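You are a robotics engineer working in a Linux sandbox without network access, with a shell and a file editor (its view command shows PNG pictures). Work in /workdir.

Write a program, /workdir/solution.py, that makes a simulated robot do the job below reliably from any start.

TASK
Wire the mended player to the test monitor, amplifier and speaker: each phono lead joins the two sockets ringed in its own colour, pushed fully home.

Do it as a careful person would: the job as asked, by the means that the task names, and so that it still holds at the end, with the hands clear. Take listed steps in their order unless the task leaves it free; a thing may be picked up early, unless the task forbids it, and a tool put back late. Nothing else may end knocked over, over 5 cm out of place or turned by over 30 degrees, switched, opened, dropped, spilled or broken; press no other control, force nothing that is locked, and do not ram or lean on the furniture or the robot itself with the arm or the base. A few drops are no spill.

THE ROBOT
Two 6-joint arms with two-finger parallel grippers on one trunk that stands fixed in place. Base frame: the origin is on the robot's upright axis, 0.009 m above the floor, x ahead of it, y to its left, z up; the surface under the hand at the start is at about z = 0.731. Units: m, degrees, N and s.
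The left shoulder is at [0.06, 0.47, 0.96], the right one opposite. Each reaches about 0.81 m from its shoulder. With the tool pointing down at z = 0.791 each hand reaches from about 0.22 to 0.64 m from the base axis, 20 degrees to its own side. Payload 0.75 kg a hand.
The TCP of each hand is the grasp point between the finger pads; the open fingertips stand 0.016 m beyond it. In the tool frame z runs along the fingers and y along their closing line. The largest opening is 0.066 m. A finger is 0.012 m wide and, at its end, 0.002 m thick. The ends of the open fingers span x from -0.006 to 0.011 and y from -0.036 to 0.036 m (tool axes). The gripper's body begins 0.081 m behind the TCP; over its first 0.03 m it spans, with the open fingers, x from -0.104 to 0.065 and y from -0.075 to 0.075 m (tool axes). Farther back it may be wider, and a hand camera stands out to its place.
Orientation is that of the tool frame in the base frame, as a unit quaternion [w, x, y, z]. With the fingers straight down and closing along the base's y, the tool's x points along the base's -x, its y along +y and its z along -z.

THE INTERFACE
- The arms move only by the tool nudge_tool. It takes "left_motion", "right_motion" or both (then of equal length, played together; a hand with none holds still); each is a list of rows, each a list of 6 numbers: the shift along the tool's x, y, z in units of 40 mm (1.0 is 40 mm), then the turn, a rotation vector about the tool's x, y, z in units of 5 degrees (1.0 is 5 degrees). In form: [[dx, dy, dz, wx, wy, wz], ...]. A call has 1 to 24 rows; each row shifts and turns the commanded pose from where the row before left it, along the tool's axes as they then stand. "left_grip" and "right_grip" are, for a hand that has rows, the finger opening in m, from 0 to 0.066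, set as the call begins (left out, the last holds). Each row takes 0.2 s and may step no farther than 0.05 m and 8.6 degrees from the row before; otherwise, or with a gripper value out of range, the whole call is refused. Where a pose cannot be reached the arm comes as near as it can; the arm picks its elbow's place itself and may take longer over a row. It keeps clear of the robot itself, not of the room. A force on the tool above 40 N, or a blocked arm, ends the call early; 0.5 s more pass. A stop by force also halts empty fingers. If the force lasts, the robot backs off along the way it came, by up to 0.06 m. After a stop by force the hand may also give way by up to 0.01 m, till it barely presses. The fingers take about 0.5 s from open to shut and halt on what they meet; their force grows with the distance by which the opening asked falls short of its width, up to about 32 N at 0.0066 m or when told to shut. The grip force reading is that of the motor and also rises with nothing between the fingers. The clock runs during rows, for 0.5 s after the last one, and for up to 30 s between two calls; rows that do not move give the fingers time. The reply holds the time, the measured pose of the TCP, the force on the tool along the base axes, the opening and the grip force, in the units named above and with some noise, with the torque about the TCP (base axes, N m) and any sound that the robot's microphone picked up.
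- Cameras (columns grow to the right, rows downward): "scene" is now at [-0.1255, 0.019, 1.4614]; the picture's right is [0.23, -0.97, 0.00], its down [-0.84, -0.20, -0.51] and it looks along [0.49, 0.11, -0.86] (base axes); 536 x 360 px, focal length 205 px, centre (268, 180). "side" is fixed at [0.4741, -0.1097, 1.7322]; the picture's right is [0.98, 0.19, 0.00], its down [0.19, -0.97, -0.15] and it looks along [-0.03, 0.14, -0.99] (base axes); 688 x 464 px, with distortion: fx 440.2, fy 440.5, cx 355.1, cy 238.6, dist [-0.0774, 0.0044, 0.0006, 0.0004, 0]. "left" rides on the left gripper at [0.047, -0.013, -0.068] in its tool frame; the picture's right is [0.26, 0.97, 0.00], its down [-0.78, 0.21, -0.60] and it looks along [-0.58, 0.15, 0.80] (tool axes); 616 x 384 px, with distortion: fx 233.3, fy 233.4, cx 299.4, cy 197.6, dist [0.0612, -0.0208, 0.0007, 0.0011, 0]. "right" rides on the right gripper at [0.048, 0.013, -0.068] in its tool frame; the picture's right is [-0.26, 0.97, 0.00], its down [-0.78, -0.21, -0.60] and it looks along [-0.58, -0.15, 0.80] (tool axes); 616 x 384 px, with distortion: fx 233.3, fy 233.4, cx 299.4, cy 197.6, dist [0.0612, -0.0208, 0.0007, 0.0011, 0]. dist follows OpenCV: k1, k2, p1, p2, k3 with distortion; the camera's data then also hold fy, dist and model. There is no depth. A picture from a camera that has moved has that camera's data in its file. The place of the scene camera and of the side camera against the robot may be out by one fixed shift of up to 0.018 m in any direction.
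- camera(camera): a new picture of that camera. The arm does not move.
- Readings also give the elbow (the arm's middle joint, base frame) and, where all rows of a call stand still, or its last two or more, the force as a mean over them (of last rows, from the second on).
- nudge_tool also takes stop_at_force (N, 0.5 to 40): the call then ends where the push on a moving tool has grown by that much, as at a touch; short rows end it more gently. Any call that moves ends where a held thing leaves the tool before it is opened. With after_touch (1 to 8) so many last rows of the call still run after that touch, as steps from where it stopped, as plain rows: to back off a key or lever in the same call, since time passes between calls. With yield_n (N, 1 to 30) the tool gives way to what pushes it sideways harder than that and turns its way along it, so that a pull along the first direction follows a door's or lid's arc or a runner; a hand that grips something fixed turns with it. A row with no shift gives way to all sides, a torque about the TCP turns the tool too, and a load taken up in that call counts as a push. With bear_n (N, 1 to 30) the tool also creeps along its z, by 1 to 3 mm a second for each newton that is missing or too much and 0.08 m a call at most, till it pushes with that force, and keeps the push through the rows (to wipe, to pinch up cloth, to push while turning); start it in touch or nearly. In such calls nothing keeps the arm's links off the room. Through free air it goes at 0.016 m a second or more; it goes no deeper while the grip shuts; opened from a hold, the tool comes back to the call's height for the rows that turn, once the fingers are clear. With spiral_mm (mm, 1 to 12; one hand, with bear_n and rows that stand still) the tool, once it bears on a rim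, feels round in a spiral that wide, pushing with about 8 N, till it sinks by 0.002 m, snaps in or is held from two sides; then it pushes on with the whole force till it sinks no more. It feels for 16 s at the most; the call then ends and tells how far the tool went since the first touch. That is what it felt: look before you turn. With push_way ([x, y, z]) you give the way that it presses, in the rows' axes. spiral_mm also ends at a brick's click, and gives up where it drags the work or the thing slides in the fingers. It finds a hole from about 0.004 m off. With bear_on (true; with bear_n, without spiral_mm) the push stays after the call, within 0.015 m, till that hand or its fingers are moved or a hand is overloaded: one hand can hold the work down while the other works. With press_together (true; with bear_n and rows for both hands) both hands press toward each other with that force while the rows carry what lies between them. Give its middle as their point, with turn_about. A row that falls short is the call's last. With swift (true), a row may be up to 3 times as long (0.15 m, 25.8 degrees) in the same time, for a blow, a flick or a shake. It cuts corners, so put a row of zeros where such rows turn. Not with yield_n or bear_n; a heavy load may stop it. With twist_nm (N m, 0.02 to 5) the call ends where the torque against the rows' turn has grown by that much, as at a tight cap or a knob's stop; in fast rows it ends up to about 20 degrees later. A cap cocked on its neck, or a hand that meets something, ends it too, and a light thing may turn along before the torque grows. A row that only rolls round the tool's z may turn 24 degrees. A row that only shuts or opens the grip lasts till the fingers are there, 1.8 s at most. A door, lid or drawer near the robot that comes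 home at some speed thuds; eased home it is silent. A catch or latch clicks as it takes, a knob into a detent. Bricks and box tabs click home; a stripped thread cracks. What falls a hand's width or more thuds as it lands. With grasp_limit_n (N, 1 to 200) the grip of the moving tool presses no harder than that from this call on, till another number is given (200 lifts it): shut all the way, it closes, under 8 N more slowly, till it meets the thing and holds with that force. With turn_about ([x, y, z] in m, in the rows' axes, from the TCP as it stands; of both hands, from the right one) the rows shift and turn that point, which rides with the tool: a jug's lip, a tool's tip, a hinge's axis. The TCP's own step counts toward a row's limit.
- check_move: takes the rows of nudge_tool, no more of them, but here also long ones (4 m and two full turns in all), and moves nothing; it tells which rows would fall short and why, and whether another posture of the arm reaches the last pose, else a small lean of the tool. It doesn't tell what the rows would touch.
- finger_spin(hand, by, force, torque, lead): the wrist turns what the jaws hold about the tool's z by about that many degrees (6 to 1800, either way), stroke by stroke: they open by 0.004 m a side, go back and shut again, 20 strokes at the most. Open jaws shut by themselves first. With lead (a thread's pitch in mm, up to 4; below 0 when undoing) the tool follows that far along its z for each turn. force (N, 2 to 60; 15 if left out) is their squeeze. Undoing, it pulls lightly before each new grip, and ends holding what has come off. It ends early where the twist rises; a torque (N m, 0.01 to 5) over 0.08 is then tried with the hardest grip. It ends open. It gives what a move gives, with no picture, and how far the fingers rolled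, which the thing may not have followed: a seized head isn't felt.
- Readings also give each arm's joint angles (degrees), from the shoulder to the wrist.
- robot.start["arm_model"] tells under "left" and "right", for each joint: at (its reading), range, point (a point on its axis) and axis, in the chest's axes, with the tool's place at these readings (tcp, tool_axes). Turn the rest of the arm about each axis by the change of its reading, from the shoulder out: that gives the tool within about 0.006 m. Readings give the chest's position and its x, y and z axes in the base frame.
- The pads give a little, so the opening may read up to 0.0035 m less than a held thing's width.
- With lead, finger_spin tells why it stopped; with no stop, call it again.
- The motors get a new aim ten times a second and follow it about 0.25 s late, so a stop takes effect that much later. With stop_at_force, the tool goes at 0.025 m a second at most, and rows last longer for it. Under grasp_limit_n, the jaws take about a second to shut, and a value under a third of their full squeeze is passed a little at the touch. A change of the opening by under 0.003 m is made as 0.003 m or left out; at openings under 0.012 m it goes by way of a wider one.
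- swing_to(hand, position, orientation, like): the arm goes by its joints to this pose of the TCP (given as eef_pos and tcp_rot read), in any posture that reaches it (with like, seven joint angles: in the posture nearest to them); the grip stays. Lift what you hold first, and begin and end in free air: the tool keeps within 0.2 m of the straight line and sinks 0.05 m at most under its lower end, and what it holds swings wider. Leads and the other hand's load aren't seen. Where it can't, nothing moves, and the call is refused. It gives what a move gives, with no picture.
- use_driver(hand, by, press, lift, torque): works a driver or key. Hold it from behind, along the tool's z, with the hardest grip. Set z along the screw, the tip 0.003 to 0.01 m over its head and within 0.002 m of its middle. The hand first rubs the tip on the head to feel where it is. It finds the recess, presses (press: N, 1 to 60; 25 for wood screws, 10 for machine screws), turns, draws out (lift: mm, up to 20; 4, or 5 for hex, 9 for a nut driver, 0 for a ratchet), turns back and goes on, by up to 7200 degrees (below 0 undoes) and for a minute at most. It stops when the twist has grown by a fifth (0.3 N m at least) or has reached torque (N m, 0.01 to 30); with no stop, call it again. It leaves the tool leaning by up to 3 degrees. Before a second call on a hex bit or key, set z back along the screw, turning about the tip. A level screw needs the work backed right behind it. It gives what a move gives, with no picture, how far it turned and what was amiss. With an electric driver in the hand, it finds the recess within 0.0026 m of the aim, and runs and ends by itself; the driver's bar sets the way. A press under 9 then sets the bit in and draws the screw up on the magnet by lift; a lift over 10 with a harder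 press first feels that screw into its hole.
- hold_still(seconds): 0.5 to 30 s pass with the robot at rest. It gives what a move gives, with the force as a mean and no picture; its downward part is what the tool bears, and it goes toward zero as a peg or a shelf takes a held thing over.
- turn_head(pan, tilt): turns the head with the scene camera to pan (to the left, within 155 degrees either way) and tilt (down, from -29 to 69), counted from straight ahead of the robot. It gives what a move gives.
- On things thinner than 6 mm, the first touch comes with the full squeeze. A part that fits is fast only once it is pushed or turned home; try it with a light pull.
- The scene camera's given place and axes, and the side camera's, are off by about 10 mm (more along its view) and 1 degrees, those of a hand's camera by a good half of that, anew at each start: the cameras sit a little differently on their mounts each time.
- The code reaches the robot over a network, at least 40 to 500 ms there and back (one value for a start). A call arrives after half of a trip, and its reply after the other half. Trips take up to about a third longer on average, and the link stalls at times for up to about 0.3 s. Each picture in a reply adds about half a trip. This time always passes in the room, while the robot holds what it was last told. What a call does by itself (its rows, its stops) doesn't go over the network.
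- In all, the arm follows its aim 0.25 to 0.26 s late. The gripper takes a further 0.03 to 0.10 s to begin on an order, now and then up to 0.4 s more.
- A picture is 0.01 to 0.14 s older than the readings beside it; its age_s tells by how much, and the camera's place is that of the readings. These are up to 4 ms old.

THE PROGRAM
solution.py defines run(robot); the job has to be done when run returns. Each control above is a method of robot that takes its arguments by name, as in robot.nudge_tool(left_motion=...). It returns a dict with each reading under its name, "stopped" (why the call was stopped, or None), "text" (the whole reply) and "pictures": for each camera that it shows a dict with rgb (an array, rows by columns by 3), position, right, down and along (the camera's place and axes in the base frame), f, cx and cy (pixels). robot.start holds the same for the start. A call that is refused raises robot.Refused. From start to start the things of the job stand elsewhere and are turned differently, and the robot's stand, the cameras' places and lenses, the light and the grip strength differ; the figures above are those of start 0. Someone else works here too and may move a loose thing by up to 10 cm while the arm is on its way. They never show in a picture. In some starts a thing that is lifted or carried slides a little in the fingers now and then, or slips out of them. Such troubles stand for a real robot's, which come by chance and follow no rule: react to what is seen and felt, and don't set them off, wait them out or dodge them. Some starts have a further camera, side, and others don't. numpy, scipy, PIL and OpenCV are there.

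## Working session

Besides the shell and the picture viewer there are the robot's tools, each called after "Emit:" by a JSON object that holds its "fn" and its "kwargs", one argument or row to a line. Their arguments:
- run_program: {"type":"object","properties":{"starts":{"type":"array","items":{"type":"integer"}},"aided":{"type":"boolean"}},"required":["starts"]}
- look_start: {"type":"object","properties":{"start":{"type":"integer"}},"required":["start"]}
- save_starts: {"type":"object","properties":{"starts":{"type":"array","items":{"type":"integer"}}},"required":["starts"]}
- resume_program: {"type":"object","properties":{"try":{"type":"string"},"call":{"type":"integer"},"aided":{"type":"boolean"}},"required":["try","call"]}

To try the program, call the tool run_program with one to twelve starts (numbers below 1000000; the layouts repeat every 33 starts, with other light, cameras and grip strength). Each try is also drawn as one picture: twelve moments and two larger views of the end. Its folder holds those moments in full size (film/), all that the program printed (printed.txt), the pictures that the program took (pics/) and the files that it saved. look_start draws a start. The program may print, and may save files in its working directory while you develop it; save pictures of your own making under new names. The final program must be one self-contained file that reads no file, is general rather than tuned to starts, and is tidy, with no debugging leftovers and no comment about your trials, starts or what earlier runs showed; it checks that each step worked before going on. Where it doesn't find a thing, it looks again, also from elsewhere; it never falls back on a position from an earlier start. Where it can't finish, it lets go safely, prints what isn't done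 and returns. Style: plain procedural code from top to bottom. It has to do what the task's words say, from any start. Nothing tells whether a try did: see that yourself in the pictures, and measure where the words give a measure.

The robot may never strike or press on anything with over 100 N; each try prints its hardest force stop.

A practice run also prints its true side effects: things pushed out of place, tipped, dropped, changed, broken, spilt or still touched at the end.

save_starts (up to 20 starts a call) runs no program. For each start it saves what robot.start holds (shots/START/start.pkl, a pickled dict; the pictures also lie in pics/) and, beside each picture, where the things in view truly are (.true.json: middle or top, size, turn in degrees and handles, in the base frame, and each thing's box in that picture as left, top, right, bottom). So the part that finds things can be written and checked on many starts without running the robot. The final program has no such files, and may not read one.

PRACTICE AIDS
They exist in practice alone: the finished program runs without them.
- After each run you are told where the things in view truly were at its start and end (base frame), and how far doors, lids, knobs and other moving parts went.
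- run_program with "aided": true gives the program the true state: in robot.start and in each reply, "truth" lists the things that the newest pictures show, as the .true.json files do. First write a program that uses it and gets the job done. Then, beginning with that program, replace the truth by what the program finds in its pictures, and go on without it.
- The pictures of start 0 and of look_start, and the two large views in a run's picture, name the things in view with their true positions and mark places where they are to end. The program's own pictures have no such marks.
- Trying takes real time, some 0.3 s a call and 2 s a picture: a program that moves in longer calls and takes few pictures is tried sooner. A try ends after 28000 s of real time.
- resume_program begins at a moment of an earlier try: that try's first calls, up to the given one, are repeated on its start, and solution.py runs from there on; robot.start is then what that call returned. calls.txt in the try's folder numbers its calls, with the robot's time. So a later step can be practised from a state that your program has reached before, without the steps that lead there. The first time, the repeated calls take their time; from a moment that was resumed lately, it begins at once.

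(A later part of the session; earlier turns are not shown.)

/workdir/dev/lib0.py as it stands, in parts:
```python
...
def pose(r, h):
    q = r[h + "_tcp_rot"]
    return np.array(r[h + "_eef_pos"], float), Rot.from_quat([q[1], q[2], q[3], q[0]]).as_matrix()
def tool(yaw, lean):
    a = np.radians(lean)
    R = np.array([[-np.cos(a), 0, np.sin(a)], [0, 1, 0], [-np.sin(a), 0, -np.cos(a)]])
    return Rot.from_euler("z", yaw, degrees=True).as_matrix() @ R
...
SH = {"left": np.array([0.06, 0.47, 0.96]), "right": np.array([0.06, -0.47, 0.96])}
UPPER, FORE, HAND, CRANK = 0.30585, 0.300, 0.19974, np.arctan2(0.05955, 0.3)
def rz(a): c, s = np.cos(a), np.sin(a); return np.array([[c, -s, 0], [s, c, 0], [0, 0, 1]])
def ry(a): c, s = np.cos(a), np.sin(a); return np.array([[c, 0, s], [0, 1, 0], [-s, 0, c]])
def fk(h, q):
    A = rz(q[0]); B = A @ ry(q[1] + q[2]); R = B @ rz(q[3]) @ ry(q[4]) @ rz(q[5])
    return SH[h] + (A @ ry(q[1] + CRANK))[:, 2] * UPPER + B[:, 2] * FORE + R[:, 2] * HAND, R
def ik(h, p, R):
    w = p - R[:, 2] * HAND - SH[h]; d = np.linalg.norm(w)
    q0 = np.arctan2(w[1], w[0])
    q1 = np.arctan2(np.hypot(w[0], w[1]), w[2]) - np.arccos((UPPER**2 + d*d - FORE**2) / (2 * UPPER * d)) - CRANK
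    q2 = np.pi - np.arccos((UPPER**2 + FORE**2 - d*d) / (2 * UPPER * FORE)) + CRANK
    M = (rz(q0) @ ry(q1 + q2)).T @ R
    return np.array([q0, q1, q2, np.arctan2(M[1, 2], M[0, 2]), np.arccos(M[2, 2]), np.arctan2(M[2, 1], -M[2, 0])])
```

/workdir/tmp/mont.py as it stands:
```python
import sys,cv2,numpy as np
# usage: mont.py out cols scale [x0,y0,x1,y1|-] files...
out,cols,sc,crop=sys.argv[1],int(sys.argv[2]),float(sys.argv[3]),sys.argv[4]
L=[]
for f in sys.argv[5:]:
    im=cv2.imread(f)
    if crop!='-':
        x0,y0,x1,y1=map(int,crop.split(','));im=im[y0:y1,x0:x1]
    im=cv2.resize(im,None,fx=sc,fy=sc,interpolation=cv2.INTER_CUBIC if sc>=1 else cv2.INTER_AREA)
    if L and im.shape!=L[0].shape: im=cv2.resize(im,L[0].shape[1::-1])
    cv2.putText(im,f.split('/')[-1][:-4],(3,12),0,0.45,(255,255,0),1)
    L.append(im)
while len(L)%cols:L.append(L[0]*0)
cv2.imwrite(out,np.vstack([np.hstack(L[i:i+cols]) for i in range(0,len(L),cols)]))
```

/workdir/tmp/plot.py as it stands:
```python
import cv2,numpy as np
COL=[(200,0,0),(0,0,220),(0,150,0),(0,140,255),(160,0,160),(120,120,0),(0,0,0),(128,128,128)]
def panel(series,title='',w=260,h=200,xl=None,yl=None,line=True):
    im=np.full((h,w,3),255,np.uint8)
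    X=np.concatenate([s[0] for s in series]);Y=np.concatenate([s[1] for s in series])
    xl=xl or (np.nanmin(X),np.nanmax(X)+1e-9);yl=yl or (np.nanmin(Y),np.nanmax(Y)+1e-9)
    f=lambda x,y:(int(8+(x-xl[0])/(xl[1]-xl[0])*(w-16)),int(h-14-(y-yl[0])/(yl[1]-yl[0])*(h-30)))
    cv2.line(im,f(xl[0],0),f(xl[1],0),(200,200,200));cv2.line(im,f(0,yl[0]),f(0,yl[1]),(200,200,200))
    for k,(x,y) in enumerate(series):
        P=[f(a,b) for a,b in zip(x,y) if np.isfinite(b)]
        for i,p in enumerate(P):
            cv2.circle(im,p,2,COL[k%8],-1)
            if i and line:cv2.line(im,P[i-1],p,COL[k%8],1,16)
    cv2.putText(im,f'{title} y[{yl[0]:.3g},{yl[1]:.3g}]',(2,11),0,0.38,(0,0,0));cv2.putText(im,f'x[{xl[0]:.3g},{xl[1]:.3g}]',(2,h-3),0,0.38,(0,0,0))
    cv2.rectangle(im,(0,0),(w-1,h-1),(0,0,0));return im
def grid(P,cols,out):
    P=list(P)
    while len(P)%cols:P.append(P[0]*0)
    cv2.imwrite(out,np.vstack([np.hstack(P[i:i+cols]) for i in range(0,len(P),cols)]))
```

```bash
cd /workdir; cat >> dev/lib0.py <<'E'
def wrap(a): return (a + np.pi) % (2 * np.pi) - np.pi
def ikn(h, p, R):
    q = ik(h, np.array(p), R)
    if abs(q[3]) > np.pi / 2: q = np.r_[q[:3], wrap(q[3] + np.pi), -q[4], wrap(q[5] + np.pi)]
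    return q
def joints(r, h):
    a = np.radians(r[h + "_joint angles"])[[0, 1, 3, 4, 5, 6]]
    return a * ([-1, 1, 1, -1, 1, -1] if h == "left" else 1)
def rows_q(h, q0, q1, p0=None, R0=None):
    n = int(max(1, np.ceil(np.degrees(np.abs(q1 - q0)) @ [1/4, 1/8, 1/8, 1/14, 1/14, 1/8] * 0.9)))
    while True:
        P = [fk(h, q0 + (q1 - q0) * i / n) for i in range(n + 1)]
        if p0 is not None: P[0] = (p0, R0)
        rows = np.array([np.r_[a[1].T @ (b[0] - a[0]) / 0.04, Rot.from_matrix(a[1].T @ b[1]).as_rotvec(degrees=True) / 5] for a, b in zip(P, P[1:])])
        if np.linalg.norm(rows[:, :3], axis=1).max() < 0.9 and np.linalg.norm(rows[:, 3:], axis=1).max() < 1.6: return rows.tolist()
        n += 1
E
cat > dev/e2.py <<'E'
def run(robot):
    r = robot.start
    log = []
    cq = {h: ikn(h, *pose(r, h)) for h in ("left", "right")}
    def goq(Q, grip=None):
        rows = {h: rows_q(h, cq[h], Q[h]) for h in Q}
        n = max(len(v) for v in rows.values())
        for h in rows: rows[h] += [[0] * 6] * (n - len(rows[h]))
        for i in range(0, n, 24):
            kw = {h + "_motion": rows[h][i:i + 24] for h in Q}
            if grip is not None: kw.update({h + "_grip": grip for h in Q})
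            r = robot.nudge_tool(**kw)
            if 'reach' in r['text']: print([l for l in r['text'].split('\n') if 'reach' in l])
        cq.update(Q)
        r.pop('truth', None)
        log.append(('go', dict(cq), r))
        if r['stopped']: print(r['stopped'])
        return r
    def pic(c):
        r = robot.camera(camera=c); log.append(('pic', c, r)); return r
    def both(p, yaw, lean, grip=None, roll=0):
        goq({'left': ikn('left', p, Rot.from_euler('x', roll, degrees=True).as_matrix() @ tool(yaw, lean)), 'right': ikn('right', [p[0], -p[1] - 0.03, p[2]], Rot.from_euler('x', -roll, degrees=True).as_matrix() @ tool(-yaw, lean))}, grip)
        r = robot.hold_still(seconds=0.5); log.append(('hold', dict(cq), r))
        print(*[(np.round(np.degrees(cq[h][3:])), np.round(np.degrees(joints(r, h) - cq[h]), 1)) for h in cq])
        pic('left'); pic('right')
    log.append(('start', None, r))
    both([0.36, 0.15, 0.98], 0, 10)
    both([0.38, 0.15, 0.92], 0, 25)
    both([0.38, 0.15, 0.86], 0, 40)
    both([0.42, 0.11, 0.82], 0, 45)
    both([0.42, 0.20, 0.82], 0, 45)
    both([0.42, 0.28, 0.82], -10, 45)
    both([0.42, 0.22, 0.83], -35, 40)
    both([0.42, 0.14, 0.84], -30, 30)
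    both([0.40, 0.17, 0.86], -60, 30)
    both([0.38, 0.22, 0.88], -90, 25)
    both([0.38, 0.17, 0.92], -90, 0)
    both([0.38, 0.17, 0.92], -90, 0, 0.03)
    both([0.38, 0.17, 0.92], -90, 0, 0.0124)
    both([0.38, 0.16, 0.90], -45, 10, 0.066)
    both([0.40, 0.16, 0.86], 10, 25)
    both([0.42, 0.14, 0.84], 0, 35, None, -15)
    both([0.44, 0.12, 0.80], 0, 40)
    q0 = dict(cq)
    for a in [0.3, 0.6, 0.9, 1.2, 1.5, 1.8, 1.5, 1.2, 0.9, 0.6, 0.3, 0, -0.3, -0.6, -0.9, -1.2, -1.5, -1.8, -1.5, -1.2, -0.9, -0.6, -0.3, 0, 0.3, 0.6]:
        goq({h: q0[h] + np.radians(a) * np.array([1, 1, -1, 1, 1, 1]) for h in cq})
        pic('left'); pic('right')
    pickle.dump(log, open('log.pkl', 'wb'))
    print(' ' * 3000)
E
cat dev/lib0.py dev/e2.py > solution.py; cat > tmp/fr.py <<'E'
exec(open('dev/lib0.py').read());exec(open('tmp/plot.py').read())
P=[]
for n,s in enumerate([0,10,19]):
    log=pickle.load(open(f'runs/005_start{s}/log.pkl','rb'))
    G=[l for l in log if l[0]=='go'][-27:]
    C={h:np.degrees([l[1][h] for l in G]) for h in SH};M={h:np.degrees([joints(l[2],h) for l in G]) for h in SH}
    for j in range(6):
        P.append(panel([(C[h][:,j]-C[h][0,j],M[h][:,j]-C[h][:,j]) for h in SH],f's{s} j{j}',yl=(-1.5,1.5)))
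grid(P,6,'tmp/a.png')
E
```

```text
(no output)
```

Emit:
{"fn": "run_program", "kwargs": {
  "starts": [0,10,19],
  "aided": true
}}

```text
start 0: the program ran to its end; ended at 115 s after 148 calls; force stops 0; side effects: none; picture: runs/005_start0/film.png
truly, at the start (base frame, m): yellow phono lead middle [0.365, 0.254, 0.734]; yellow phono plug middle [0.289, 0.137, 0.737], turned -25.0 degrees; yellow phono plug middle [0.329, 0.12, 0.737], turned -28.0 degrees; white phono lead middle [0.468, 0.198, 0.734]; white phono plug middle [0.454, 0.067, 0.737], turned 170.0 degrees; white phono plug middle [0.497, 0.058, 0.737], turned -13.0 degrees; red phono lead middle [0.392, -0.228, 0.734]; red phono plug middle [0.431, -0.095, 0.737], turned -27.0 degrees; red phono plug middle [0.471, -0.113, 0.737], turned 159.0 degrees; blue phono lead middle [0.297, -0.151, 0.734]; blue phono plug middle [0.334, -0.017, 0.737], turned 156.0 degrees; blue phono plug middle [0.374, -0.035, 0.737], turned 156.0 degrees; test monitor middle [0.606, 0.33, 0.828], turned -86.0 degrees; mended player middle [0.62, 0.09, 0.766], turned -90.0 degrees; test amplifier middle [0.622, -0.165, 0.775], turned -90.0 degrees; test speaker middle [0.606, -0.384, 0.833], turned -102.0 degrees
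truly, at the end (base frame, m): yellow phono lead middle [0.365, 0.254, 0.734]; yellow phono plug middle [0.289, 0.137, 0.737], turned -25.0 degrees; yellow phono plug middle [0.329, 0.12, 0.737], turned -28.0 degrees; white phono lead middle [0.468, 0.198, 0.734]; white phono plug middle [0.454, 0.067, 0.737], turned 170.0 degrees; white phono plug middle [0.497, 0.058, 0.737], turned -13.0 degrees; red phono lead middle [0.392, -0.228, 0.734]; red phono plug middle [0.431, -0.095, 0.737], turned -27.0 degrees; red phono plug middle [0.471, -0.113, 0.737], turned 159.0 degrees; blue phono lead middle [0.297, -0.151, 0.734]; blue phono plug middle [0.334, -0.017, 0.737], turned 156.0 degrees; blue phono plug middle [0.374, -0.035, 0.737], turned 156.0 degrees; mended player middle [0.62, 0.09, 0.766], turned -90.0 degrees; test amplifier middle [0.622, -0.165, 0.775], turned -90.0 degrees; test monitor middle [0.606, 0.33, 0.828], turned -86.0 degrees; test speaker middle [0.606, -0.384, 0.833], turned -102.0 degrees

start 10: the program ran to its end; ended at 105 s after 148 calls; force stops 0; side effects: none; picture: runs/005_start10/film.png
truly, at the start (base frame, m): yellow phono lead middle [0.367, 0.332, 0.736]; yellow phono plug middle [0.345, 0.194, 0.74], turned -1.0 degrees; yellow phono plug middle [0.389, 0.194, 0.74], turned -4.0 degrees; white phono lead middle [0.462, 0.247, 0.736]; white phono plug middle [0.423, 0.113, 0.74], turned 174.0 degrees; white phono plug middle [0.466, 0.108, 0.74], turned -11.0 degrees; red phono lead middle [0.47, -0.237, 0.736]; red phono plug middle [0.425, -0.105, 0.74], turned 8.0 degrees; red phono plug middle [0.468, -0.098, 0.74], turned -166.0 degrees; blue phono lead middle [0.349, -0.238, 0.736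]; blue phono plug middle [0.329, -0.1, 0.74], turned 180.0 degrees; blue phono plug middle [0.373, -0.101, 0.74], turned 180.0 degrees; test monitor middle [0.608, 0.306, 0.83], turned -86.0 degrees; mended player middle [0.635, 0.067, 0.768], turned -91.0 degrees
truly, at the end (base frame, m): yellow phono lead middle [0.367, 0.332, 0.736]; yellow phono plug middle [0.345, 0.194, 0.74], turned -1.0 degrees; yellow phono plug middle [0.389, 0.194, 0.74], turned -4.0 degrees; white phono lead middle [0.462, 0.247, 0.736]; white phono plug middle [0.423, 0.113, 0.74], turned 174.0 degrees; white phono plug middle [0.466, 0.108, 0.74], turned -11.0 degrees; red phono lead middle [0.47, -0.237, 0.736]; red phono plug middle [0.425, -0.105, 0.74], turned 8.0 degrees; red phono plug middle [0.468, -0.098, 0.74], turned -166.0 degrees; blue phono lead middle [0.349, -0.238, 0.736]; blue phono plug middle [0.329, -0.1, 0.74], turned 180.0 degrees; blue phono plug middle [0.373, -0.101, 0.74], turned 180.0 degrees; mended player middle [0.635, 0.067, 0.768], turned -91.0 degrees; test amplifier middle [0.632, -0.188, 0.777], turned -91.0 degrees; test monitor middle [0.608, 0.306, 0.83], turned -86.0 degrees; test speaker middle [0.613, -0.383, 0.835], turned -92.0 degrees

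start 19: the program ran to its end; ended at 149 s after 148 calls; force stops 0; side effects: none; picture: runs/005_start19/film.png
truly, at the start (base frame, m): yellow phono lead middle [0.31, 0.235, 0.733]; yellow phono plug middle [0.335, 0.098, 0.736], turned 19.0 degrees; yellow phono plug middle [0.376, 0.113, 0.736], turned 16.0 degrees; white phono lead middle [0.469, 0.235, 0.733]; white phono plug middle [0.448, 0.097, 0.736], turned -178.0 degrees; white phono plug middle [0.492, 0.098, 0.736], turned -3.0 degrees; red phono lead middle [0.493, -0.22, 0.733]; red phono plug middle [0.447, -0.089, 0.736], turned 8.0 degrees; red phono plug middle [0.491, -0.081, 0.736], turned -167.0 degrees; blue phono lead middle [0.396, -0.151, 0.733]; blue phono plug middle [0.374, -0.024, 0.736], turned -162.0 degrees; blue phono plug middle [0.416, -0.01, 0.736], turned -162.0 degrees; test amplifier middle [0.636, -0.14, 0.774], turned -85.0 degrees; test monitor middle [0.592, 0.343, 0.827], turned -85.0 degrees; test speaker middle [0.634, -0.347, 0.832], turned -92.0 degrees; mended player middle [0.615, 0.114, 0.765], turned -85.0 degrees
truly, at the end (base frame, m): yellow phono lead middle [0.31, 0.235, 0.733]; yellow phono plug middle [0.335, 0.098, 0.736], turned 19.0 degrees; yellow phono plug middle [0.376, 0.113, 0.736], turned 16.0 degrees; white phono lead middle [0.469, 0.235, 0.733]; white phono plug middle [0.448, 0.097, 0.736], turned -178.0 degrees; white phono plug middle [0.492, 0.098, 0.736], turned -3.0 degrees; red phono lead middle [0.493, -0.22, 0.733]; red phono plug middle [0.447, -0.089, 0.736], turned 8.0 degrees; red phono plug middle [0.491, -0.081, 0.736], turned -167.0 degrees; blue phono lead middle [0.396, -0.151, 0.733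]; blue phono plug middle [0.374, -0.024, 0.736], turned -162.0 degrees; blue phono plug middle [0.416, -0.01, 0.736], turned -162.0 degrees; mended player middle [0.615, 0.114, 0.765], turned -85.0 degrees; test amplifier middle [0.636, -0.14, 0.774], turned -85.0 degrees; test monitor middle [0.592, 0.343, 0.827], turned -85.0 degrees; test speaker middle [0.634, -0.347, 0.832], turned -92.0 degrees
```

```bash
cd /workdir; python3 tmp/fr.py; cut -c1-200 runs/005_start0/printed.txt | sed 's/array//g'
```

```text
(([  8.,  72., -52.]), ([ 0.3, -0.5, -0.4, -0.1,  0.5,  0.5])) (([-8., 70., 50.]), ([ 0.3,  0.3,  0.3,  0.3, -0.3,  0. ]))
(([ 26.,  51., -68.]), ([ 0.2, -0.4, -0.3, -0.2,  0.1,  0.3])) (([-26.,  48.,  66.]), ([-0.4, -0.6, -0.3,  0.2,  0.1, -0.2]))
(([  60.,   40., -105.]), ([ 0.3, -0.2, -0.6, -0.4,  0.3,  0.8])) (([-63.,  37., 107.]), ([-0.3, -0.3, -0.7,  0.7,  0.1, -0.7]))
(([  70.,   40., -114.]), ([ 0. , -0.4, -0. , -1. ,  0.3,  1.3])) (([-75.,  38., 118.]), ([-0.1, -0.3,  0.4,  0.3, -0. , -0.3]))
(([  87.,   33., -127.]), ([-0.3,  0.4, -0. ,  0.3,  0.1, -0.2])) (([ 86., -32., -48.]), ([ 0.3,  0.9, -0.7,  0.5, -0. , -0. ]))
(([-52., -24.,  29.]), ([-0.4,  0.1, -0.1,  0. ,  0.6, -0.3])) (([ 40., -24., -22.]), ([ 0.7,  0.5, -0.4, -0.3,  0.2,  1. ]))
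(([ 2., -6., -2.]), ([-0.1,  0.4,  0.2,  1.4,  0.2, -1.6])) (([-24.,  -8.,  20.]), ([ 0.3,  0.3,  0.6, -1. , -0.1,  1.1]))
(([ 23.,  20., -35.]), ([ 0.3, -0.3,  0.4,  0.6,  0.1, -0.4])) (([-21.,  17.,  31.]), ([-0.5, -0.6,  0.9,  0.2, -0.5, -0.3]))
(([-31.,  23.,  49.]), ([-0. ,  0.8, -0.5, -0.3,  0.2,  0.2])) (([ 36.,  24., -58.]), ([ 0.5,  0.7, -0.3,  0.2, -0.1,  0.2]))
(([-32.,  46.,  84.]), ([-0.4,  0.7,  0.4, -0.2, -0.1, -0.2])) (([ 32.,  47., -88.]), ([ 0.1,  0.7,  0.6,  1. ,  0. , -0.8]))
(([ 0., 70., 47.]), ([ 0.5, -0.1,  0.3, -0. ,  0. ,  0.3])) (([  0.,  68., -50.]), ([-0.1, -0.4,  0.6,  0.1, -0.3,  0.1]))
(([ 0., 70., 47.]), ([ 0.4, -0.1,  0.3,  0.2,  0. ,  0.1])) (([  0.,  68., -50.]), ([-0.1, -0.2,  0.3,  0.1,  0.1,  0.1]))
(([ 0., 70., 47.]), ([ 0.4, -0.1,  0.3,  0.2, -0.5,  0.1])) (([  0.,  68., -50.]), ([-0.1, -0.2,  0.3,  0. , -0.2,  0.3]))
(([-0., 53.,  1.]), ([ 0.5,  0.9, -0.2,  0. , -0.1,  0.5])) (([ 1., 52., -5.]), ([-0.3,  0.7, -0.2,  0.3, -0.1, -0.4]))
(([ 31.,  47., -82.]), ([ 0.5, -0.4, -0.4, -0.3, -0. ,  0.7])) (([-32.,  43.,  81.]), ([-0.2, -0.3, -0.6,  0.4,  0. , -0. ]))
(([  61.,   20., -109.]), ([-0.1, -0.2, -0.4, -1.1,  0.2,  0.8])) (([-67.,  17., 112.]), ([ 0.6, -0.4, -0.5,  1.7,  0.3, -1.1]))
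(([  63.,   36., -105.]), ([ 0.7, -0.5,  0.3, -0.4, -0.1,  0.1])) (([-69.,  33., 109.]), ([-0.4, -0.4,  0.3,  0.2, -0.3,  0.1]))
                                                                                                                                                                                                        
```

View /workdir/tmp/a.png

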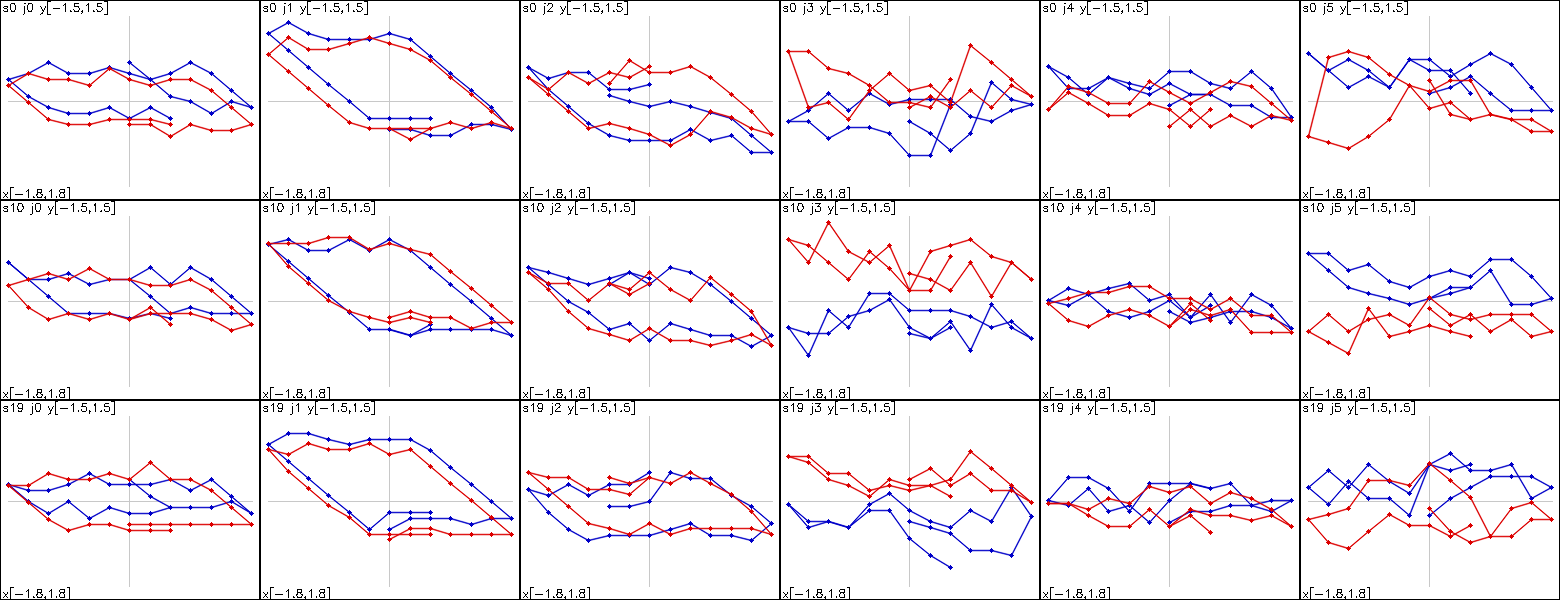

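```bash
cd /workdir
cat > dev/vis0.py <<'E'
from scipy.optimize import least_squares
from scipy import ndimage
def lens(pic): return np.array([[pic['f'], 0, pic['cx']], [0, pic.get('fy', pic['f']), pic['cy']], [0, 0, 1.0]]), np.array(pic.get('dist', np.zeros(5)), float)
def campose(pic):
    U, _, V = np.linalg.svd(np.c_[pic['right'], pic['down'], pic['along']]); return np.array(pic['position']), U @ V
def undist(pic, uv): return cv2.undistortPointsIter(np.asarray(uv, float).reshape(-1, 1, 2), *lens(pic), None, None, (3, 20, 1e-6)).reshape(-1, 2)
def proj(pic, X):
    K, d = lens(pic); x, y = X[..., 0] / X[..., 2], X[..., 1] / X[..., 2]; r = np.minimum(x * x + y * y, 3); g = 1 + d[0] * r + d[1] * r * r
    return np.stack([K[0, 0] * (x * g + 2 * d[2] * x * y + d[3] * (r + 2 * x * x)) + K[0, 2], K[1, 1] * (y * g + d[2] * (r + 2 * y * y) + 2 * d[3] * x * y) + K[1, 2]], -1)
def scores(rgb):
    R, G, B = np.moveaxis(cv2.GaussianBlur(rgb.astype(np.float32), (0, 0), 0.7), -1, 0)
    return {'yellow': np.minimum(R, G) - 1.5 * B, 'red': R - 1.6 * np.maximum(G, B), 'blue': B - 0.5 * R - 0.7 * G, 'white': np.minimum(np.minimum(R, G), B)}
def sample(im, uv): return cv2.remap(im, uv[..., 0].astype(np.float32), uv[..., 1].astype(np.float32), cv2.INTER_LINEAR, borderMode=cv2.BORDER_REPLICATE)
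def discs(pic):
    out = []
    for col, S in scores(pic['rgb']).items():
        seen = []
        for th in ([200, 160, 130, 100, 75, 55] if col == 'white' else [70, 45, 28, 15]):
            for c in cv2.findContours((S > th).astype(np.uint8), cv2.RETR_LIST, cv2.CHAIN_APPROX_NONE)[0]:
                if len(c) < 20 or cv2.contourArea(c, True) > -30: continue
                e = cv2.fitEllipse(c)
                if min(e[1]) < 6 or max(e[1]) > 150 or abs(cv2.contourArea(c) / (np.pi * e[1][0] * e[1][1] / 4) - 1) > 0.05 or any(np.hypot(*(np.array(e[0]) - s)) < 5 for s in seen): continue
                t = np.linspace(0, 2 * np.pi, 48, endpoint=False)
                A = rz(np.radians(e[2]))[:2, :2] * np.array(e[1]) / 2
                ray = np.c_[np.cos(t), np.sin(t)] @ A.T
                n = np.c_[np.cos(t), np.sin(t)] @ np.linalg.inv(A); n /= np.linalg.norm(n, axis=1)[:, None]
                s = np.arange(-3, 3.01, 0.25)
                prof = sample(S, e[0] + ray[:, None] + n[:, None] * s[:, None])
                g = np.maximum(-np.diff(prof, axis=1), 0); g = np.maximum(g - 0.4 * g.max(1)[:, None], 1e-9)
                pts = e[0] + ray + n * ((g @ (s[1:] - 0.125)) / g.sum(1))[:, None]
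                e = cv2.fitEllipse(pts.astype(np.float32)); A = rz(np.radians(e[2]))[:2, :2] * np.array(e[1]) / 2
                res = (np.linalg.norm((pts - e[0]) @ np.linalg.inv(A).T, axis=1) - 1) * np.sum((pts - e[0]) * n, 1)
                ring = sample(S, (e[0] + 0.6 * ray)[None])[0]; mid = sample(S, np.array([[e[0]]]))[0, 0]
                if np.std(res) < 0.13 + 0.003 * max(e[1]) and mid < 0.9 * np.percentile(ring, 30):
                    seen.append(np.array(e[0])); out.append(dict(col=col, uv=np.array(e[0]), pts=pts, size=e[1], res=np.std(res), dip=mid / np.median(ring)))
    return out
E
cat > tmp/cal.py <<'E'
exec(open('dev/lib0.py').read());exec(open('dev/vis0.py').read());exec(open('tmp/plot.py').read())
import sys
for s in [0,10,19]:
    log=pickle.load(open(f'runs/005_start{s}/log.pkl','rb'))
    T={}
    V=[]
    for l in log:
        for t in l[2].get('truth',[]): T[t['name']]=t
        if l[0] in('go','hold'): last=l
        if l[0]=='pic':
            p=l[2]['pictures'][l[1]];D=discs(p)
            V.append(dict(h=l[1],pic={k:v for k,v in p.items() if k!='rgb'},D=D,q=joints(last[2],l[1]),cq=last[1][l[1]],tcp=pose(last[2],l[1])))
    pickle.dump((T,V),open(f'tmp/V{s}.pkl','wb'))
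    print(s,[len(v['D']) for v in V]); print(np.percentile([d['res'] for v in V for d in v['D']],[10,50,90]),np.percentile([d['dip'] for v in V for d in v['D']],[10,50,90]))
    for h in SH:
        M=np.array([np.r_[v['tcp'][1].T@(campose(v['pic'])[0]-v['tcp'][0])*1000,Rot.from_matrix(v['tcp'][1].T@campose(v['pic'])[1]).as_rotvec(degrees=True)] for v in V if v['h']==h]);print(h,np.median(M,0),M[:17].std(0),M[17:].std(0))
E
python3 tmp/cal.py
```

```text
0 [3, 5, 5, 5, 5, 4, 5, 4, 4, 4, 3, 4, 3, 6, 3, 2, 4, 5, 1, 3, 2, 2, 1, 2, 1, 2, 4, 5, 3, 4, 5, 4, 2, 4, 3, 4, 2, 2, 3, 3, 3, 3, 3, 3, 3, 4, 2, 4, 2, 2, 3, 2, 3, 3, 3, 2, 3, 1, 2, 3, 2, 3, 2, 3, 2, 3, 3, 3, 3, 3, 3, 3, 3, 4, 5, 4, 5, 4, 3, 4, 2, 4, 2, 4, 2, 4]
[0.0318 0.0587 0.0934] [-0.0219  0.2638  0.6445]
left [ 46.4311 -13.4769 -67.3333 -31.0962 -23.9616  72.4001] [0.1952 0.1605 0.1091 0.0617 0.0599 0.0431] [0.2514 0.218  0.1769 0.0595 0.0669 0.0576]
right [ 47.0363  12.1749 -66.3715 -25.6131 -33.323  100.7867] [0.1398 0.1389 0.1569 0.0564 0.0626 0.051 ] [0.2806 0.2322 0.1968 0.0899 0.0762 0.1186]
10 [2, 3, 4, 7, 5, 6, 7, 3, 3, 1, 3, 3, 1, 3, 4, 4, 3, 6, 1, 3, 4, 3, 3, 4, 3, 4, 5, 4, 3, 3, 5, 5, 5, 2, 5, 2, 5, 2, 6, 2, 7, 2, 6, 2, 5, 2, 5, 2, 5, 2, 5, 2, 5, 2, 3, 2, 4, 2, 4, 2, 3, 2, 3, 2, 3, 2, 3, 2, 2, 2, 3, 2, 3, 2, 3, 2, 4, 3, 4, 2, 4, 2, 4, 2, 6, 2]
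[0.0432 0.0658 0.1092] [-0.0786  0.2628  0.6008]
left [ 46.4625 -13.4396 -67.3242 -31.1222 -23.9343  72.4422] [0.1237 0.0999 0.1085 0.0417 0.0546 0.0415] [0.2306 0.2271 0.1666 0.0741 0.0472 0.0498]
right [ 47.0791  12.1759 -66.4212 -25.6256 -33.3429 100.8161] [0.1072 0.1232 0.1316 0.0549 0.0579 0.0407] [0.1905 0.2027 0.1901 0.0954 0.0918 0.1025]
19 [2, 3, 4, 4, 5, 6, 4, 7, 5, 3, 1, 3, 5, 6, 2, 3, 4, 5, 1, 3, 1, 3, 1, 3, 2, 2, 4, 5, 1, 2, 6, 6, 4, 4, 2, 4, 2, 3, 3, 4, 3, 4, 3, 4, 4, 4, 3, 4, 5, 4, 3, 4, 2, 4, 3, 4, 3, 4, 3, 4, 4, 4, 3, 4, 3, 4, 3, 4, 3, 4, 3, 4, 4, 4, 3, 4, 4, 4, 4, 4, 3, 4, 3, 4, 2, 4]
[0.0426 0.0589 0.0885] [-0.0417  0.2805  0.5763]
left [ 46.4389 -13.409  -67.2978 -31.0227 -23.9508  72.3658] [0.1612 0.1415 0.1401 0.0833 0.0845 0.0451] [0.2893 0.2272 0.1999 0.0732 0.0616 0.0496]
right [ 47.1886  12.2458 -66.4232 -25.5561 -33.3816 100.7218] [0.1582 0.127  0.1139 0.0616 0.088  0.0597] [0.182  0.3405 0.2837 0.0521 0.0547 0.0579]
```

```bash
cd /workdir; cat > tmp/cal2.py <<'E'
exec(open('dev/lib0.py').read());exec(open('dev/vis0.py').read());exec(open('tmp/plot.py').read())
import sys
np.set_printoptions(precision=2)
SK=[('test monitor','yellow',-0.04),('mended player','yellow',0.065),('mended player','white',-0.02),('mended player','red',-0.065),('test amplifier','white',0.06),('test amplifier','red',0.01),('test amplifier','blue',-0.065),('test speaker','blue',0)]
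MOUNT={'left':(np.array([46.44,-13.44,-67.32])/1000,Rot.from_rotvec([-31.08,-23.95,72.40],degrees=True).as_matrix()),'right':(np.array([47.1,12.2,-66.4])/1000,Rot.from_rotvec([-25.6,-33.35,100.78],degrees=True).as_matrix())}
def axes(h,q):
    A=rz(q[0]);B=A@ry(q[1]+q[2]);C=B@rz(q[3]);R=C@ry(q[4])
    e=SH[h]+(A@ry(q[1]+CRANK))[:,2]*UPPER;w=e+B[:,2]*FORE;p=w+R[:,2]*HAND
    ax=np.array([[0,0,1],A[:,1],A[:,1],B[:,2],C[:,1],R[:,2]]);pt=np.array([SH[h],SH[h],e,w,w,w])
    ms=[(0.8,(SH[h]+2*e)/3,1),(0.75,(e+w)/2,2),(0.8,w+R[:,2]*0.085,5)]
    g=np.array([sum(m*np.cross(c-pt[j],[0,0,-9.81])@ax[j] for m,c,k in ms if k>=j) for j in range(6)])
    return np.c_[np.cross(ax,p-pt),ax].T,g
def load(s):
    T,V=pickle.load(open(f'tmp/V{s}.pkl','rb'))
    X0=[];Y=[]
    for n,c,o in SK:
        t=T[n];Y.append(np.radians(t['yaw']+90));X0.append(np.r_[(np.array(t['centre'])+rz(Y[-1])@[-0.09,o,0])[:2],t['foot_top_z'][0]+0.04])
    X0=np.array(X0)
    for v in V:
        c,R=campose(v['pic']);v['c'],v['R']=c,R
        v['Rt']=R@MOUNT[v['h']][1].T;v['p']=c-v['Rt']@MOUNT[v['h']][0];v['J'],v['g']=axes(v['h'],v['q'])
        v['O']=[]
        for d in v['D']:
            r=R@np.r_[undist(v['pic'],d['uv'])[0],1];r/=np.linalg.norm(r)
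            e=[np.linalg.norm(np.cross(X0[k]-c,r)) if SK[k][1]==d['col'] else 9 for k in range(8)];k=np.argmin(e)
            if e[k]<0.03 and 0.7<max(d['size'])/233*((X0[k]-c)@R[:,2])/0.024<1.6: v['O'].append((k,np.c_[undist(v['pic'],d['pts'][::3]),np.ones(16)]))
    return T,V,X0,np.array(Y)
def dres(c,R,X,yaw,rad,rays,bias=0):
    n=np.array([np.cos(yaw),np.sin(yaw),0]);d=rays@R.T;t=((X-c)@n)/(d@n);P=c+d*t[:,None]-X;r=np.linalg.norm(P,axis=1);u=P/r[:,None]
    g=(u-n*((u*d).sum(1)/(d@n))[:,None])@R[:,:2]*t[:,None]
    return (r-rad)/np.linalg.norm(g,axis=1)*233-bias
if __name__=='__main__':
  for s in [0,10,19]:
    T,V,X0,Y=load(s)
    W=V[:34]+V[34::5]
    for model in ['mount','joint','joint+tcp','joint+tcp+grav']:
        def cams(x,W):
            for v in W:
                a=x[34+(v['h']=='right')*24:][:24]
                d=np.zeros(6)
                if 'joint' in model:d+=v['J']@a[6:12]
                if 'tcp' in model:d+=a[12:18]
                if 'grav' in model:d+=v['J']@(a[18:24]*v['g'])
                Rt=Rot.from_rotvec(d[3:]).as_matrix()@v['Rt'];m=MOUNT[v['h']]
                yield v['p']+d[:3]+Rt@(m[0]+a[:3]),Rt@Rot.from_rotvec(a[3:6]).as_matrix()@m[1]
        sig=np.r_[[0.004]*3,[0.03]*3,[0.03]*6,[0.005]*3,[0.03]*3,[0.02]*6]
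        def f(x):
            X=x[:24].reshape(8,3)
            r=[dres(c,R,X[k],x[24+k],x[32],rays,x[33]) for v,(c,R) in zip(W,cams(x,W)) for k,rays in v['O']]
            return np.concatenate(r+[x[34:]/np.tile(sig,2),((X-X0)[:,0]*np.cos(Y)+(X-X0)[:,1]*np.sin(Y))[1:7]/0.0003,np.diff(X[1:7,2])[[0,1,3,4]]/0.0001])
        o=least_squares(f,np.r_[X0.ravel(),Y,0.012,0,np.zeros(48)],x_scale='jac',max_nfev=8)
        x=o.x;print(s,model,'rms',np.sqrt(np.mean(o.fun[:-58]**2)),'rad',x[32]*1000,x[33])
        if model in('joint','joint+tcp+grav'):
          for i in range(2):
            a=x[34+24*i:][:24];print('   mount',a[:3]*1000,np.degrees(a[3:6]),'joint',np.degrees(a[6:12]),*(('tcp',a[12:15]*1000,np.degrees(a[15:18]),'g',np.degrees(a[18:])) if 'tcp' in model else ()))
    X=x[:24].reshape(8,3)
    print([np.round(rz(-Y[k])@(X[k]-np.r_[T[SK[k][0]]['centre'][:2],T[SK[k][0]]['foot_top_z'][0]])*1000,1).tolist() for k in range(8)],np.degrees(x[24:32]-Y))
E
time python3 tmp/cal2.py
```

```text
0 mount rms 4.537230358023478 rad 7.65025538695079 6.088205657436241
0 joint rms 1.4074325893872726 rad 9.496618776697392 2.090939213102052
   mount [ 5.84 -6.68 -7.55] [ 0.07  0.03 -0.44] joint [-0.73 -0.22  0.16  2.6   0.27  0.83]
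   mount [  0.48  -4.09 -10.86] [0.01 0.13 1.72] joint [-0.02 -0.59  0.73  2.29 -2.2   1.61]
0 joint+tcp rms 1.7373008353634982 rad 8.089866330273976 3.6056286131245012
0 joint+tcp+grav rms 1.4474111830082663 rad 9.055842072246048 2.6083547226804007
   mount [ 6.23 -5.04 -7.05] [ 0.17 -0.08  0.28] joint [-1.44  0.16  0.05  2.9   0.29  0.57] tcp [ 4.34  5.91 -4.16] [-0.51  0.68  1.02] g [ 0.   -0.01 -0.04  0.23  0.14 -0.  ]
   mount [-0.   -7.12 -9.29] [ 0.01  0.31 -0.74] joint [ 0.72  0.47  0.32  1.46 -2.16  3.05] tcp [ 0.71 -5.82  4.16] [ 1.01  2.01 -1.98] g [-0.    0.03 -0.2   0.2   0.12  0.  ]
[[-85.5, -32.0, 30.7], [-90.3, 77.4, 30.8], [-90.2, -12.5, 30.9], [-88.9, -73.5, 30.8], [-90.7, 71.0, 31.2], [-90.1, 11.1, 31.3], [-89.8, -68.5, 31.4], [-76.8, 4.5, 19.9]] [  0.53   1.82 -52.34   6.16   3.43  -0.31   3.3  -94.69]
10 mount rms 4.651558152440601 rad 8.00448123233814 6.032803966689276
10 joint rms 0.5371872676310581 rad 11.490486401424912 0.14163698930796098
   mount [ 4.41  3.01 -3.51] [-0.15 -0.01  5.22] joint [ 1.35  0.81 -0.88 -0.72  3.67 -3.18]
   mount [-0.56 -4.5  -7.45] [ 0.54 -0.52 -0.16] joint [ 0.6   0.01  0.55  1.14 -3.08 -0.1 ]
10 joint+tcp rms 1.2519430288579712 rad 9.457974791736303 2.243807254061738
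10 joint+tcp+grav rms 1.4496645470674152 rad 9.32314030221734 2.546802493726991
   mount [ 7.17  9.11 -6.52] [ 0.8  -0.55  6.68] joint [-0.56  1.71 -0.57 -0.05  3.91 -3.36] tcp [18.89 11.72 -9.02] [-1.27  1.42  2.88] g [ 0.    0.03 -0.02  0.43 -0.4   0.  ]
   mount [  1.51 -10.62  -7.84] [-0.43 -1.1   0.42] joint [ 2.42  5.16 -1.73  0.21 -2.9  -1.67] tcp [  3.27 -12.06   9.02] [ 0.96  2.59 -3.53] g [ 0.   -0.17 -0.15  0.87 -0.11  0.  ]
[[-89.0, -26.7, 16.2], [-91.2, 84.7, 13.6], [-89.7, -5.9, 13.5], [-87.6, -65.7, 13.5], [-91.3, 74.8, 16.4], [-90.5, 14.1, 16.6], [-89.7, -65.3, 16.6], [-88.7, 12.3, 19.1]] [  0.43   1.82  -0.52  35.58   1.37 -48.29   6.12 -92.98]
19 mount rms 3.444178288303562 rad 7.536593411532164 4.607417390495952
19 joint rms 0.6346345675488272 rad 11.401965360231339 0.19462093835373362
   mount [ 0.52  4.63 -8.97] [-0.23  0.97  1.49] joint [ 0.65  0.23 -0.08  0.63  1.93  2.9 ]
   mount [-2.68 -5.69  3.  ] [-0.24 -0.46  0.06] joint [-0.13  0.13 -0.34  0.6   0.4  -0.03]
19 joint+tcp rms 2.100536091065148 rad 8.40689414210591 3.4179735058179976
19 joint+tcp+grav rms 2.2858102439267745 rad 8.139742944760647 3.7677187927370897
   mount [ -0.58  10.9  -14.03] [0.38 1.79 8.52] joint [-0.02  4.76  1.6  -0.26  1.45 -6.78] tcp [ 26.33 -10.93  22.51] [ 0.55  0.1  -0.15] g [ 0.    0.01 -0.21  1.96  0.64  0.  ]
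   mount [-5.36 -3.98  3.04] [ 0.17 -0.01  0.49] joint [-0.59  2.07 -1.04 -0.45  0.44 -1.69] tcp [ -3.13  12.96 -22.51] [ 2.36  1.3  -1.92] g [ 0.   -0.06  0.01  0.77  0.06  0.  ]
[[-95.3, -35.5, 16.7], [-89.2, 77.8, 6.6], [-90.7, -11.2, 6.2], [-90.9, -68.1, 5.6], [-88.9, 80.3, 2.4], [-89.6, 20.6, 2.5], [-90.8, -59.0, 2.3], [-92.7, 22.1, 2.5]] [-52.69   4.16  -0.29   3.09   3.58  -9.21   5.57   3.81]
real	0m31.258s
user	0m39.970s
sys	0m0.149s
```

```bash
cd /workdir; cat > tmp/cal3.py <<'E'
__name__='x';exec(open('tmp/cal2.py').read())
def gn(f,x,it=6):
    for i in range(it):
        r=f(x);J=np.array([(f(x+e)-r)/1e-6 for e in np.eye(len(x))*1e-6]).T
        x=x-np.linalg.lstsq(J,r,rcond=None)[0]
    return x,f(x)
def rv(w):return Rot.from_rotvec(w).as_matrix()
def dres2(c,R,X,yaw,rad,rays,bias):
    n=np.c_[np.cos(yaw),np.sin(yaw),0*yaw][:,None];d=np.einsum('nij,nkj->nki',R,rays);dn=(d*n).sum(-1);t=((X-c)[:,None]*n).sum(-1)/dn;P=(c-X)[:,None]+d*t[...,None];r=np.linalg.norm(P,axis=-1);u=P/r[...,None]
    g=np.einsum('nki,nij->nkj',u-n*((u*d).sum(-1)/dn)[...,None],R[:,:,:2])*t[...,None]
    return (r-rad)/np.linalg.norm(g,axis=-1)*233-bias
for s in [0,10,19]:
    T,V,X0,Y=load(s)
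    W=V
    hi=np.array([v['h']=='right' for v in W])*1;J=np.array([v['J'] for v in W]);G=np.array([v['g'] for v in W]);P=np.array([v['p'] for v in W]);RT=np.array([v['Rt'] for v in W])
    M0=np.array([MOUNT[v['h']][0] for v in W]);M1=np.array([MOUNT[v['h']][1] for v in W])
    vi=np.array([i for i,v in enumerate(W) for o in v['O']]);ki=np.array([o[0] for v in W for o in v['O']]);RY=np.array([o[1] for v in W for o in v['O']])
    wt=np.where(vi<34,1,0.3)
    for model in ['joint','joint+tcp','joint+grav','joint+tcp+grav']:
        def cams(x):
            a=x[34:].reshape(2,24)[hi];d=np.einsum('nij,nj->ni',J,a[:,6:12]+('grav' in model)*a[:,18:]*G)+('tcp' in model)*a[:,12:18]
            Rt=rv(d[:,3:])@RT
            return P+d[:,:3]+np.einsum('nij,nj->ni',Rt,M0+a[:,:3]),Rt@rv(a[:,3:6])@M1
        sig=np.r_[[0.004]*3,[0.01]*3,[0.03]*6,[0.005]*3,[0.03]*3,[0.05]*6]
        def f(x,pt=False):
            X=x[:24].reshape(8,3);c,R=cams(x)
            if pt:
                Z=np.einsum('ni,nij->nj',X[ki]-c[vi],R[vi]);r=(Z[:,:2]/Z[:,2:]-RY.mean(1)[:,:2])*233
            else: r=dres2(c[vi],R[vi],X[ki],x[24+ki],x[32],RY,x[33])
            return np.r_[(r*wt[:,None]).ravel(),x[34:]/np.tile(sig,2),((X-X0)[:,0]*np.cos(Y)+(X-X0)[:,1]*np.sin(Y))[1:7]/0.0003,np.diff(X[1:7,2])[[0,1,3,4]]/0.0001,(x[24:32]-Y)/0.05,(x[32]-0.0115)/0.001,x[33]]
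        x,r=gn(lambda x:f(x,True),np.r_[X0.ravel(),Y,0.0115,0,np.zeros(48)],3);x,r=gn(f,x)
        print(s,model,'rms %.3f rad %.2f %.2f'%(np.sqrt(np.mean(r[:16*(vi<34).sum()]**2)),x[32]*1000,x[33]))
        if model in('joint+grav',):
          for i in range(2):
            a=x[34+24*i:][:24];print('   mount',a[:3]*1000,np.degrees(a[3:6]),'joint',np.degrees(a[6:12]),'g',np.degrees(a[18:]))
          X=x[:24].reshape(8,3);xb=x;cb=cams(x)
          print('  ',[np.round(rz(-Y[k])@(X[k]-np.r_[T[SK[k][0]]['centre'][:2],T[SK[k][0]]['foot_top_z'][0]])*1000,1).tolist() for k in range(8)],np.degrees(x[24:32]-Y))
          rr=r[:16*len(vi)].reshape(-1,16)/wt[:,None];print('  ',np.array([np.sqrt(np.mean(rr[vi==i]**2)) for i in range(len(W))]).round(1))
    pickle.dump((xb,cb),open(f'tmp/B{s}.pkl','wb'))
E
time python3 tmp/cal3.py 2>/dev/null
```

```text
0 joint rms 0.329 rad 11.29 0.19
0 joint+tcp rms 0.269 rad 11.30 0.19
0 joint+grav rms 0.310 rad 11.29 0.18
   mount [ 4.73 -6.93 -8.97] [-0.09  0.25  0.04] joint [-0.64 -0.59  0.16  2.62  0.33  0.42] g [ 0.    0.01  0.02 -0.34 -0.17  0.  ]
   mount [  0.76  -6.13 -10.54] [-0.19  0.19  0.14] joint [ 0.08 -1.36  0.76  2.24 -2.2   2.77] g [-0.    0.04  0.04 -0.29  0.01 -0.  ]
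   [[-86.1, -32.5, 41.5], [-90.4, 76.6, 41.6], [-90.1, -13.1, 41.7], [-89.5, -73.0, 41.8], [-90.5, 72.1, 41.7], [-89.9, 12.3, 41.7], [-89.2, -67.1, 41.8], [-89.0, 15.4, 40.3]] [ 0.42  0.43  0.33  2.15  0.47  1.28  0.09 -0.82]
   [0.3 0.3 0.2 0.2 0.1 0.4 0.3 0.2 0.2 0.3 0.3 0.9 0.3 0.5 0.4 0.4 0.3 0.7 0.1 0.4 0.2 0.2 0.2 0.3 0.2 0.2 0.2 0.3 0.2 0.5 0.3 0.4 0.2 0.3 0.1 0.3 0.2 0.1 0.1
 0.2 0.2 0.1 0.2 0.3 0.2 0.3 0.2 0.3 0.3 0.3 0.2 0.3 0.2 0.3 0.1 0.4 0.1 0.3 0.1 0.4 0.3 0.3 0.3 0.4 0.2 0.4 0.2 0.2 0.2 0.4 0.3 0.2 0.4 0.3 0.3 0.3 0.2 0.3
 0.2 0.3 0.1 0.3 0.2 0.2 0.2 0.3]
0 joint+tcp+grav rms 0.265 rad 11.33 0.17
10 joint rms 0.581 rad 11.48 0.15
10 joint+tcp rms 0.472 rad 11.53 0.12
10 joint+grav rms 0.537 rad 11.44 0.15
   mount [ 4.    0.33 -5.73] [-0.06 -0.12  1.21] joint [ 1.21  1.16 -1.65 -0.69  3.89  1.02] g [ 0.   -0.05  0.12 -0.65 -0.93  0.  ]
   mount [-1.12 -4.51 -8.48] [ 0.53 -0.36 -0.09] joint [ 0.43 -0.96  0.89  1.15 -3.04 -0.32] g [-0.    0.06 -0.   -0.82 -0.23 -0.  ]
   [[-89.4, -33.1, 39.2], [-91.5, 77.1, 38.9], [-90.2, -12.8, 38.9], [-89.6, -72.6, 38.8], [-90.1, 73.1, 38.5], [-89.7, 13.4, 38.5], [-89.1, -66.4, 38.6], [-85.5, 12.9, 37.3]] [2.7  0.72 1.   1.21 0.9  0.94 0.19 0.49]
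   [0.5 0.3 0.3 0.3 0.6 0.4 0.4 0.2 0.6 0.7 1.  0.7 1.3 1.4 0.9 0.8 0.5 0.6 0.2 0.7 0.4 0.3 0.5 0.2 0.5 0.2 0.3 0.4 0.7 0.4 0.5 0.3 0.4 0.3 0.3 0.1 0.4 0.3 0.7
 0.3 0.9 0.3 0.8 0.2 0.8 0.2 0.8 0.3 0.6 0.2 0.4 0.2 0.6 0.3 0.3 0.3 0.3 0.3 0.3 0.4 0.4 0.2 0.3 0.4 0.4 0.3 0.6 0.3 0.4 0.3 0.4 0.2 0.3 0.1 0.3 0.4 0.3 0.4
 0.4 0.2 0.4 0.2 0.5 0.2 0.4 0.3]
10 joint+tcp+grav rms 0.435 rad 11.53 0.10
19 joint rms 0.409 rad 11.59 0.01
19 joint+tcp rms 0.316 rad 11.56 0.02
19 joint+grav rms 0.373 rad 11.56 0.02
   mount [ 2.48  6.67 -8.58] [-0.08  0.78  0.35] joint [ 0.44  0.98 -0.75  0.63  2.15  4.06] g [-0.   -0.07  0.04 -0.82 -0.41 -0.  ]
   mount [-2.74 -5.7   2.77] [-0.25 -0.47  0.04] joint [-0.21  0.1  -0.32  0.56  0.42 -0.05] g [ 0.   -0.    0.01  0.35 -0.08  0.  ]
   [[-88.5, -34.9, 35.2], [-90.6, 75.3, 35.3], [-90.4, -14.9, 35.4], [-90.3, -75.0, 35.5], [-89.4, 70.0, 36.1], [-89.9, 9.9, 36.1], [-90.1, -70.2, 36.2], [-88.6, 10.4, 36.8]] [2.15 0.63 0.29 0.26 0.15 0.13 0.01 0.59]
   [0.5 0.3 0.4 0.2 0.4 0.4 0.3 0.4 0.3 0.6 1.  0.4 0.6 0.3 0.3 0.2 0.5 0.3 0.3 0.3 0.3 0.3 0.4 0.3 0.3 0.3 0.3 0.3 0.6 0.3 0.4 0.3 0.3 0.2 0.3 0.2 0.6 0.2 0.5
 0.2 0.6 0.2 0.7 0.2 0.7 0.2 0.4 0.8 0.6 0.5 0.8 0.3 0.4 0.7 0.4 0.2 0.6 0.3 0.4 0.2 0.3 0.8 0.3 0.3 0.3 0.3 0.2 0.2 0.3 0.3 0.2 0.3 0.2 0.2 0.3 0.5 0.3 0.3
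 0.3 0.2 0.3 0.3 0.5 0.2 0.6 0.2]
19 joint+tcp+grav rms 0.307 rad 11.57 0.02
real	0m7.353s
user	0m14.040s
sys	0m0.121s
```

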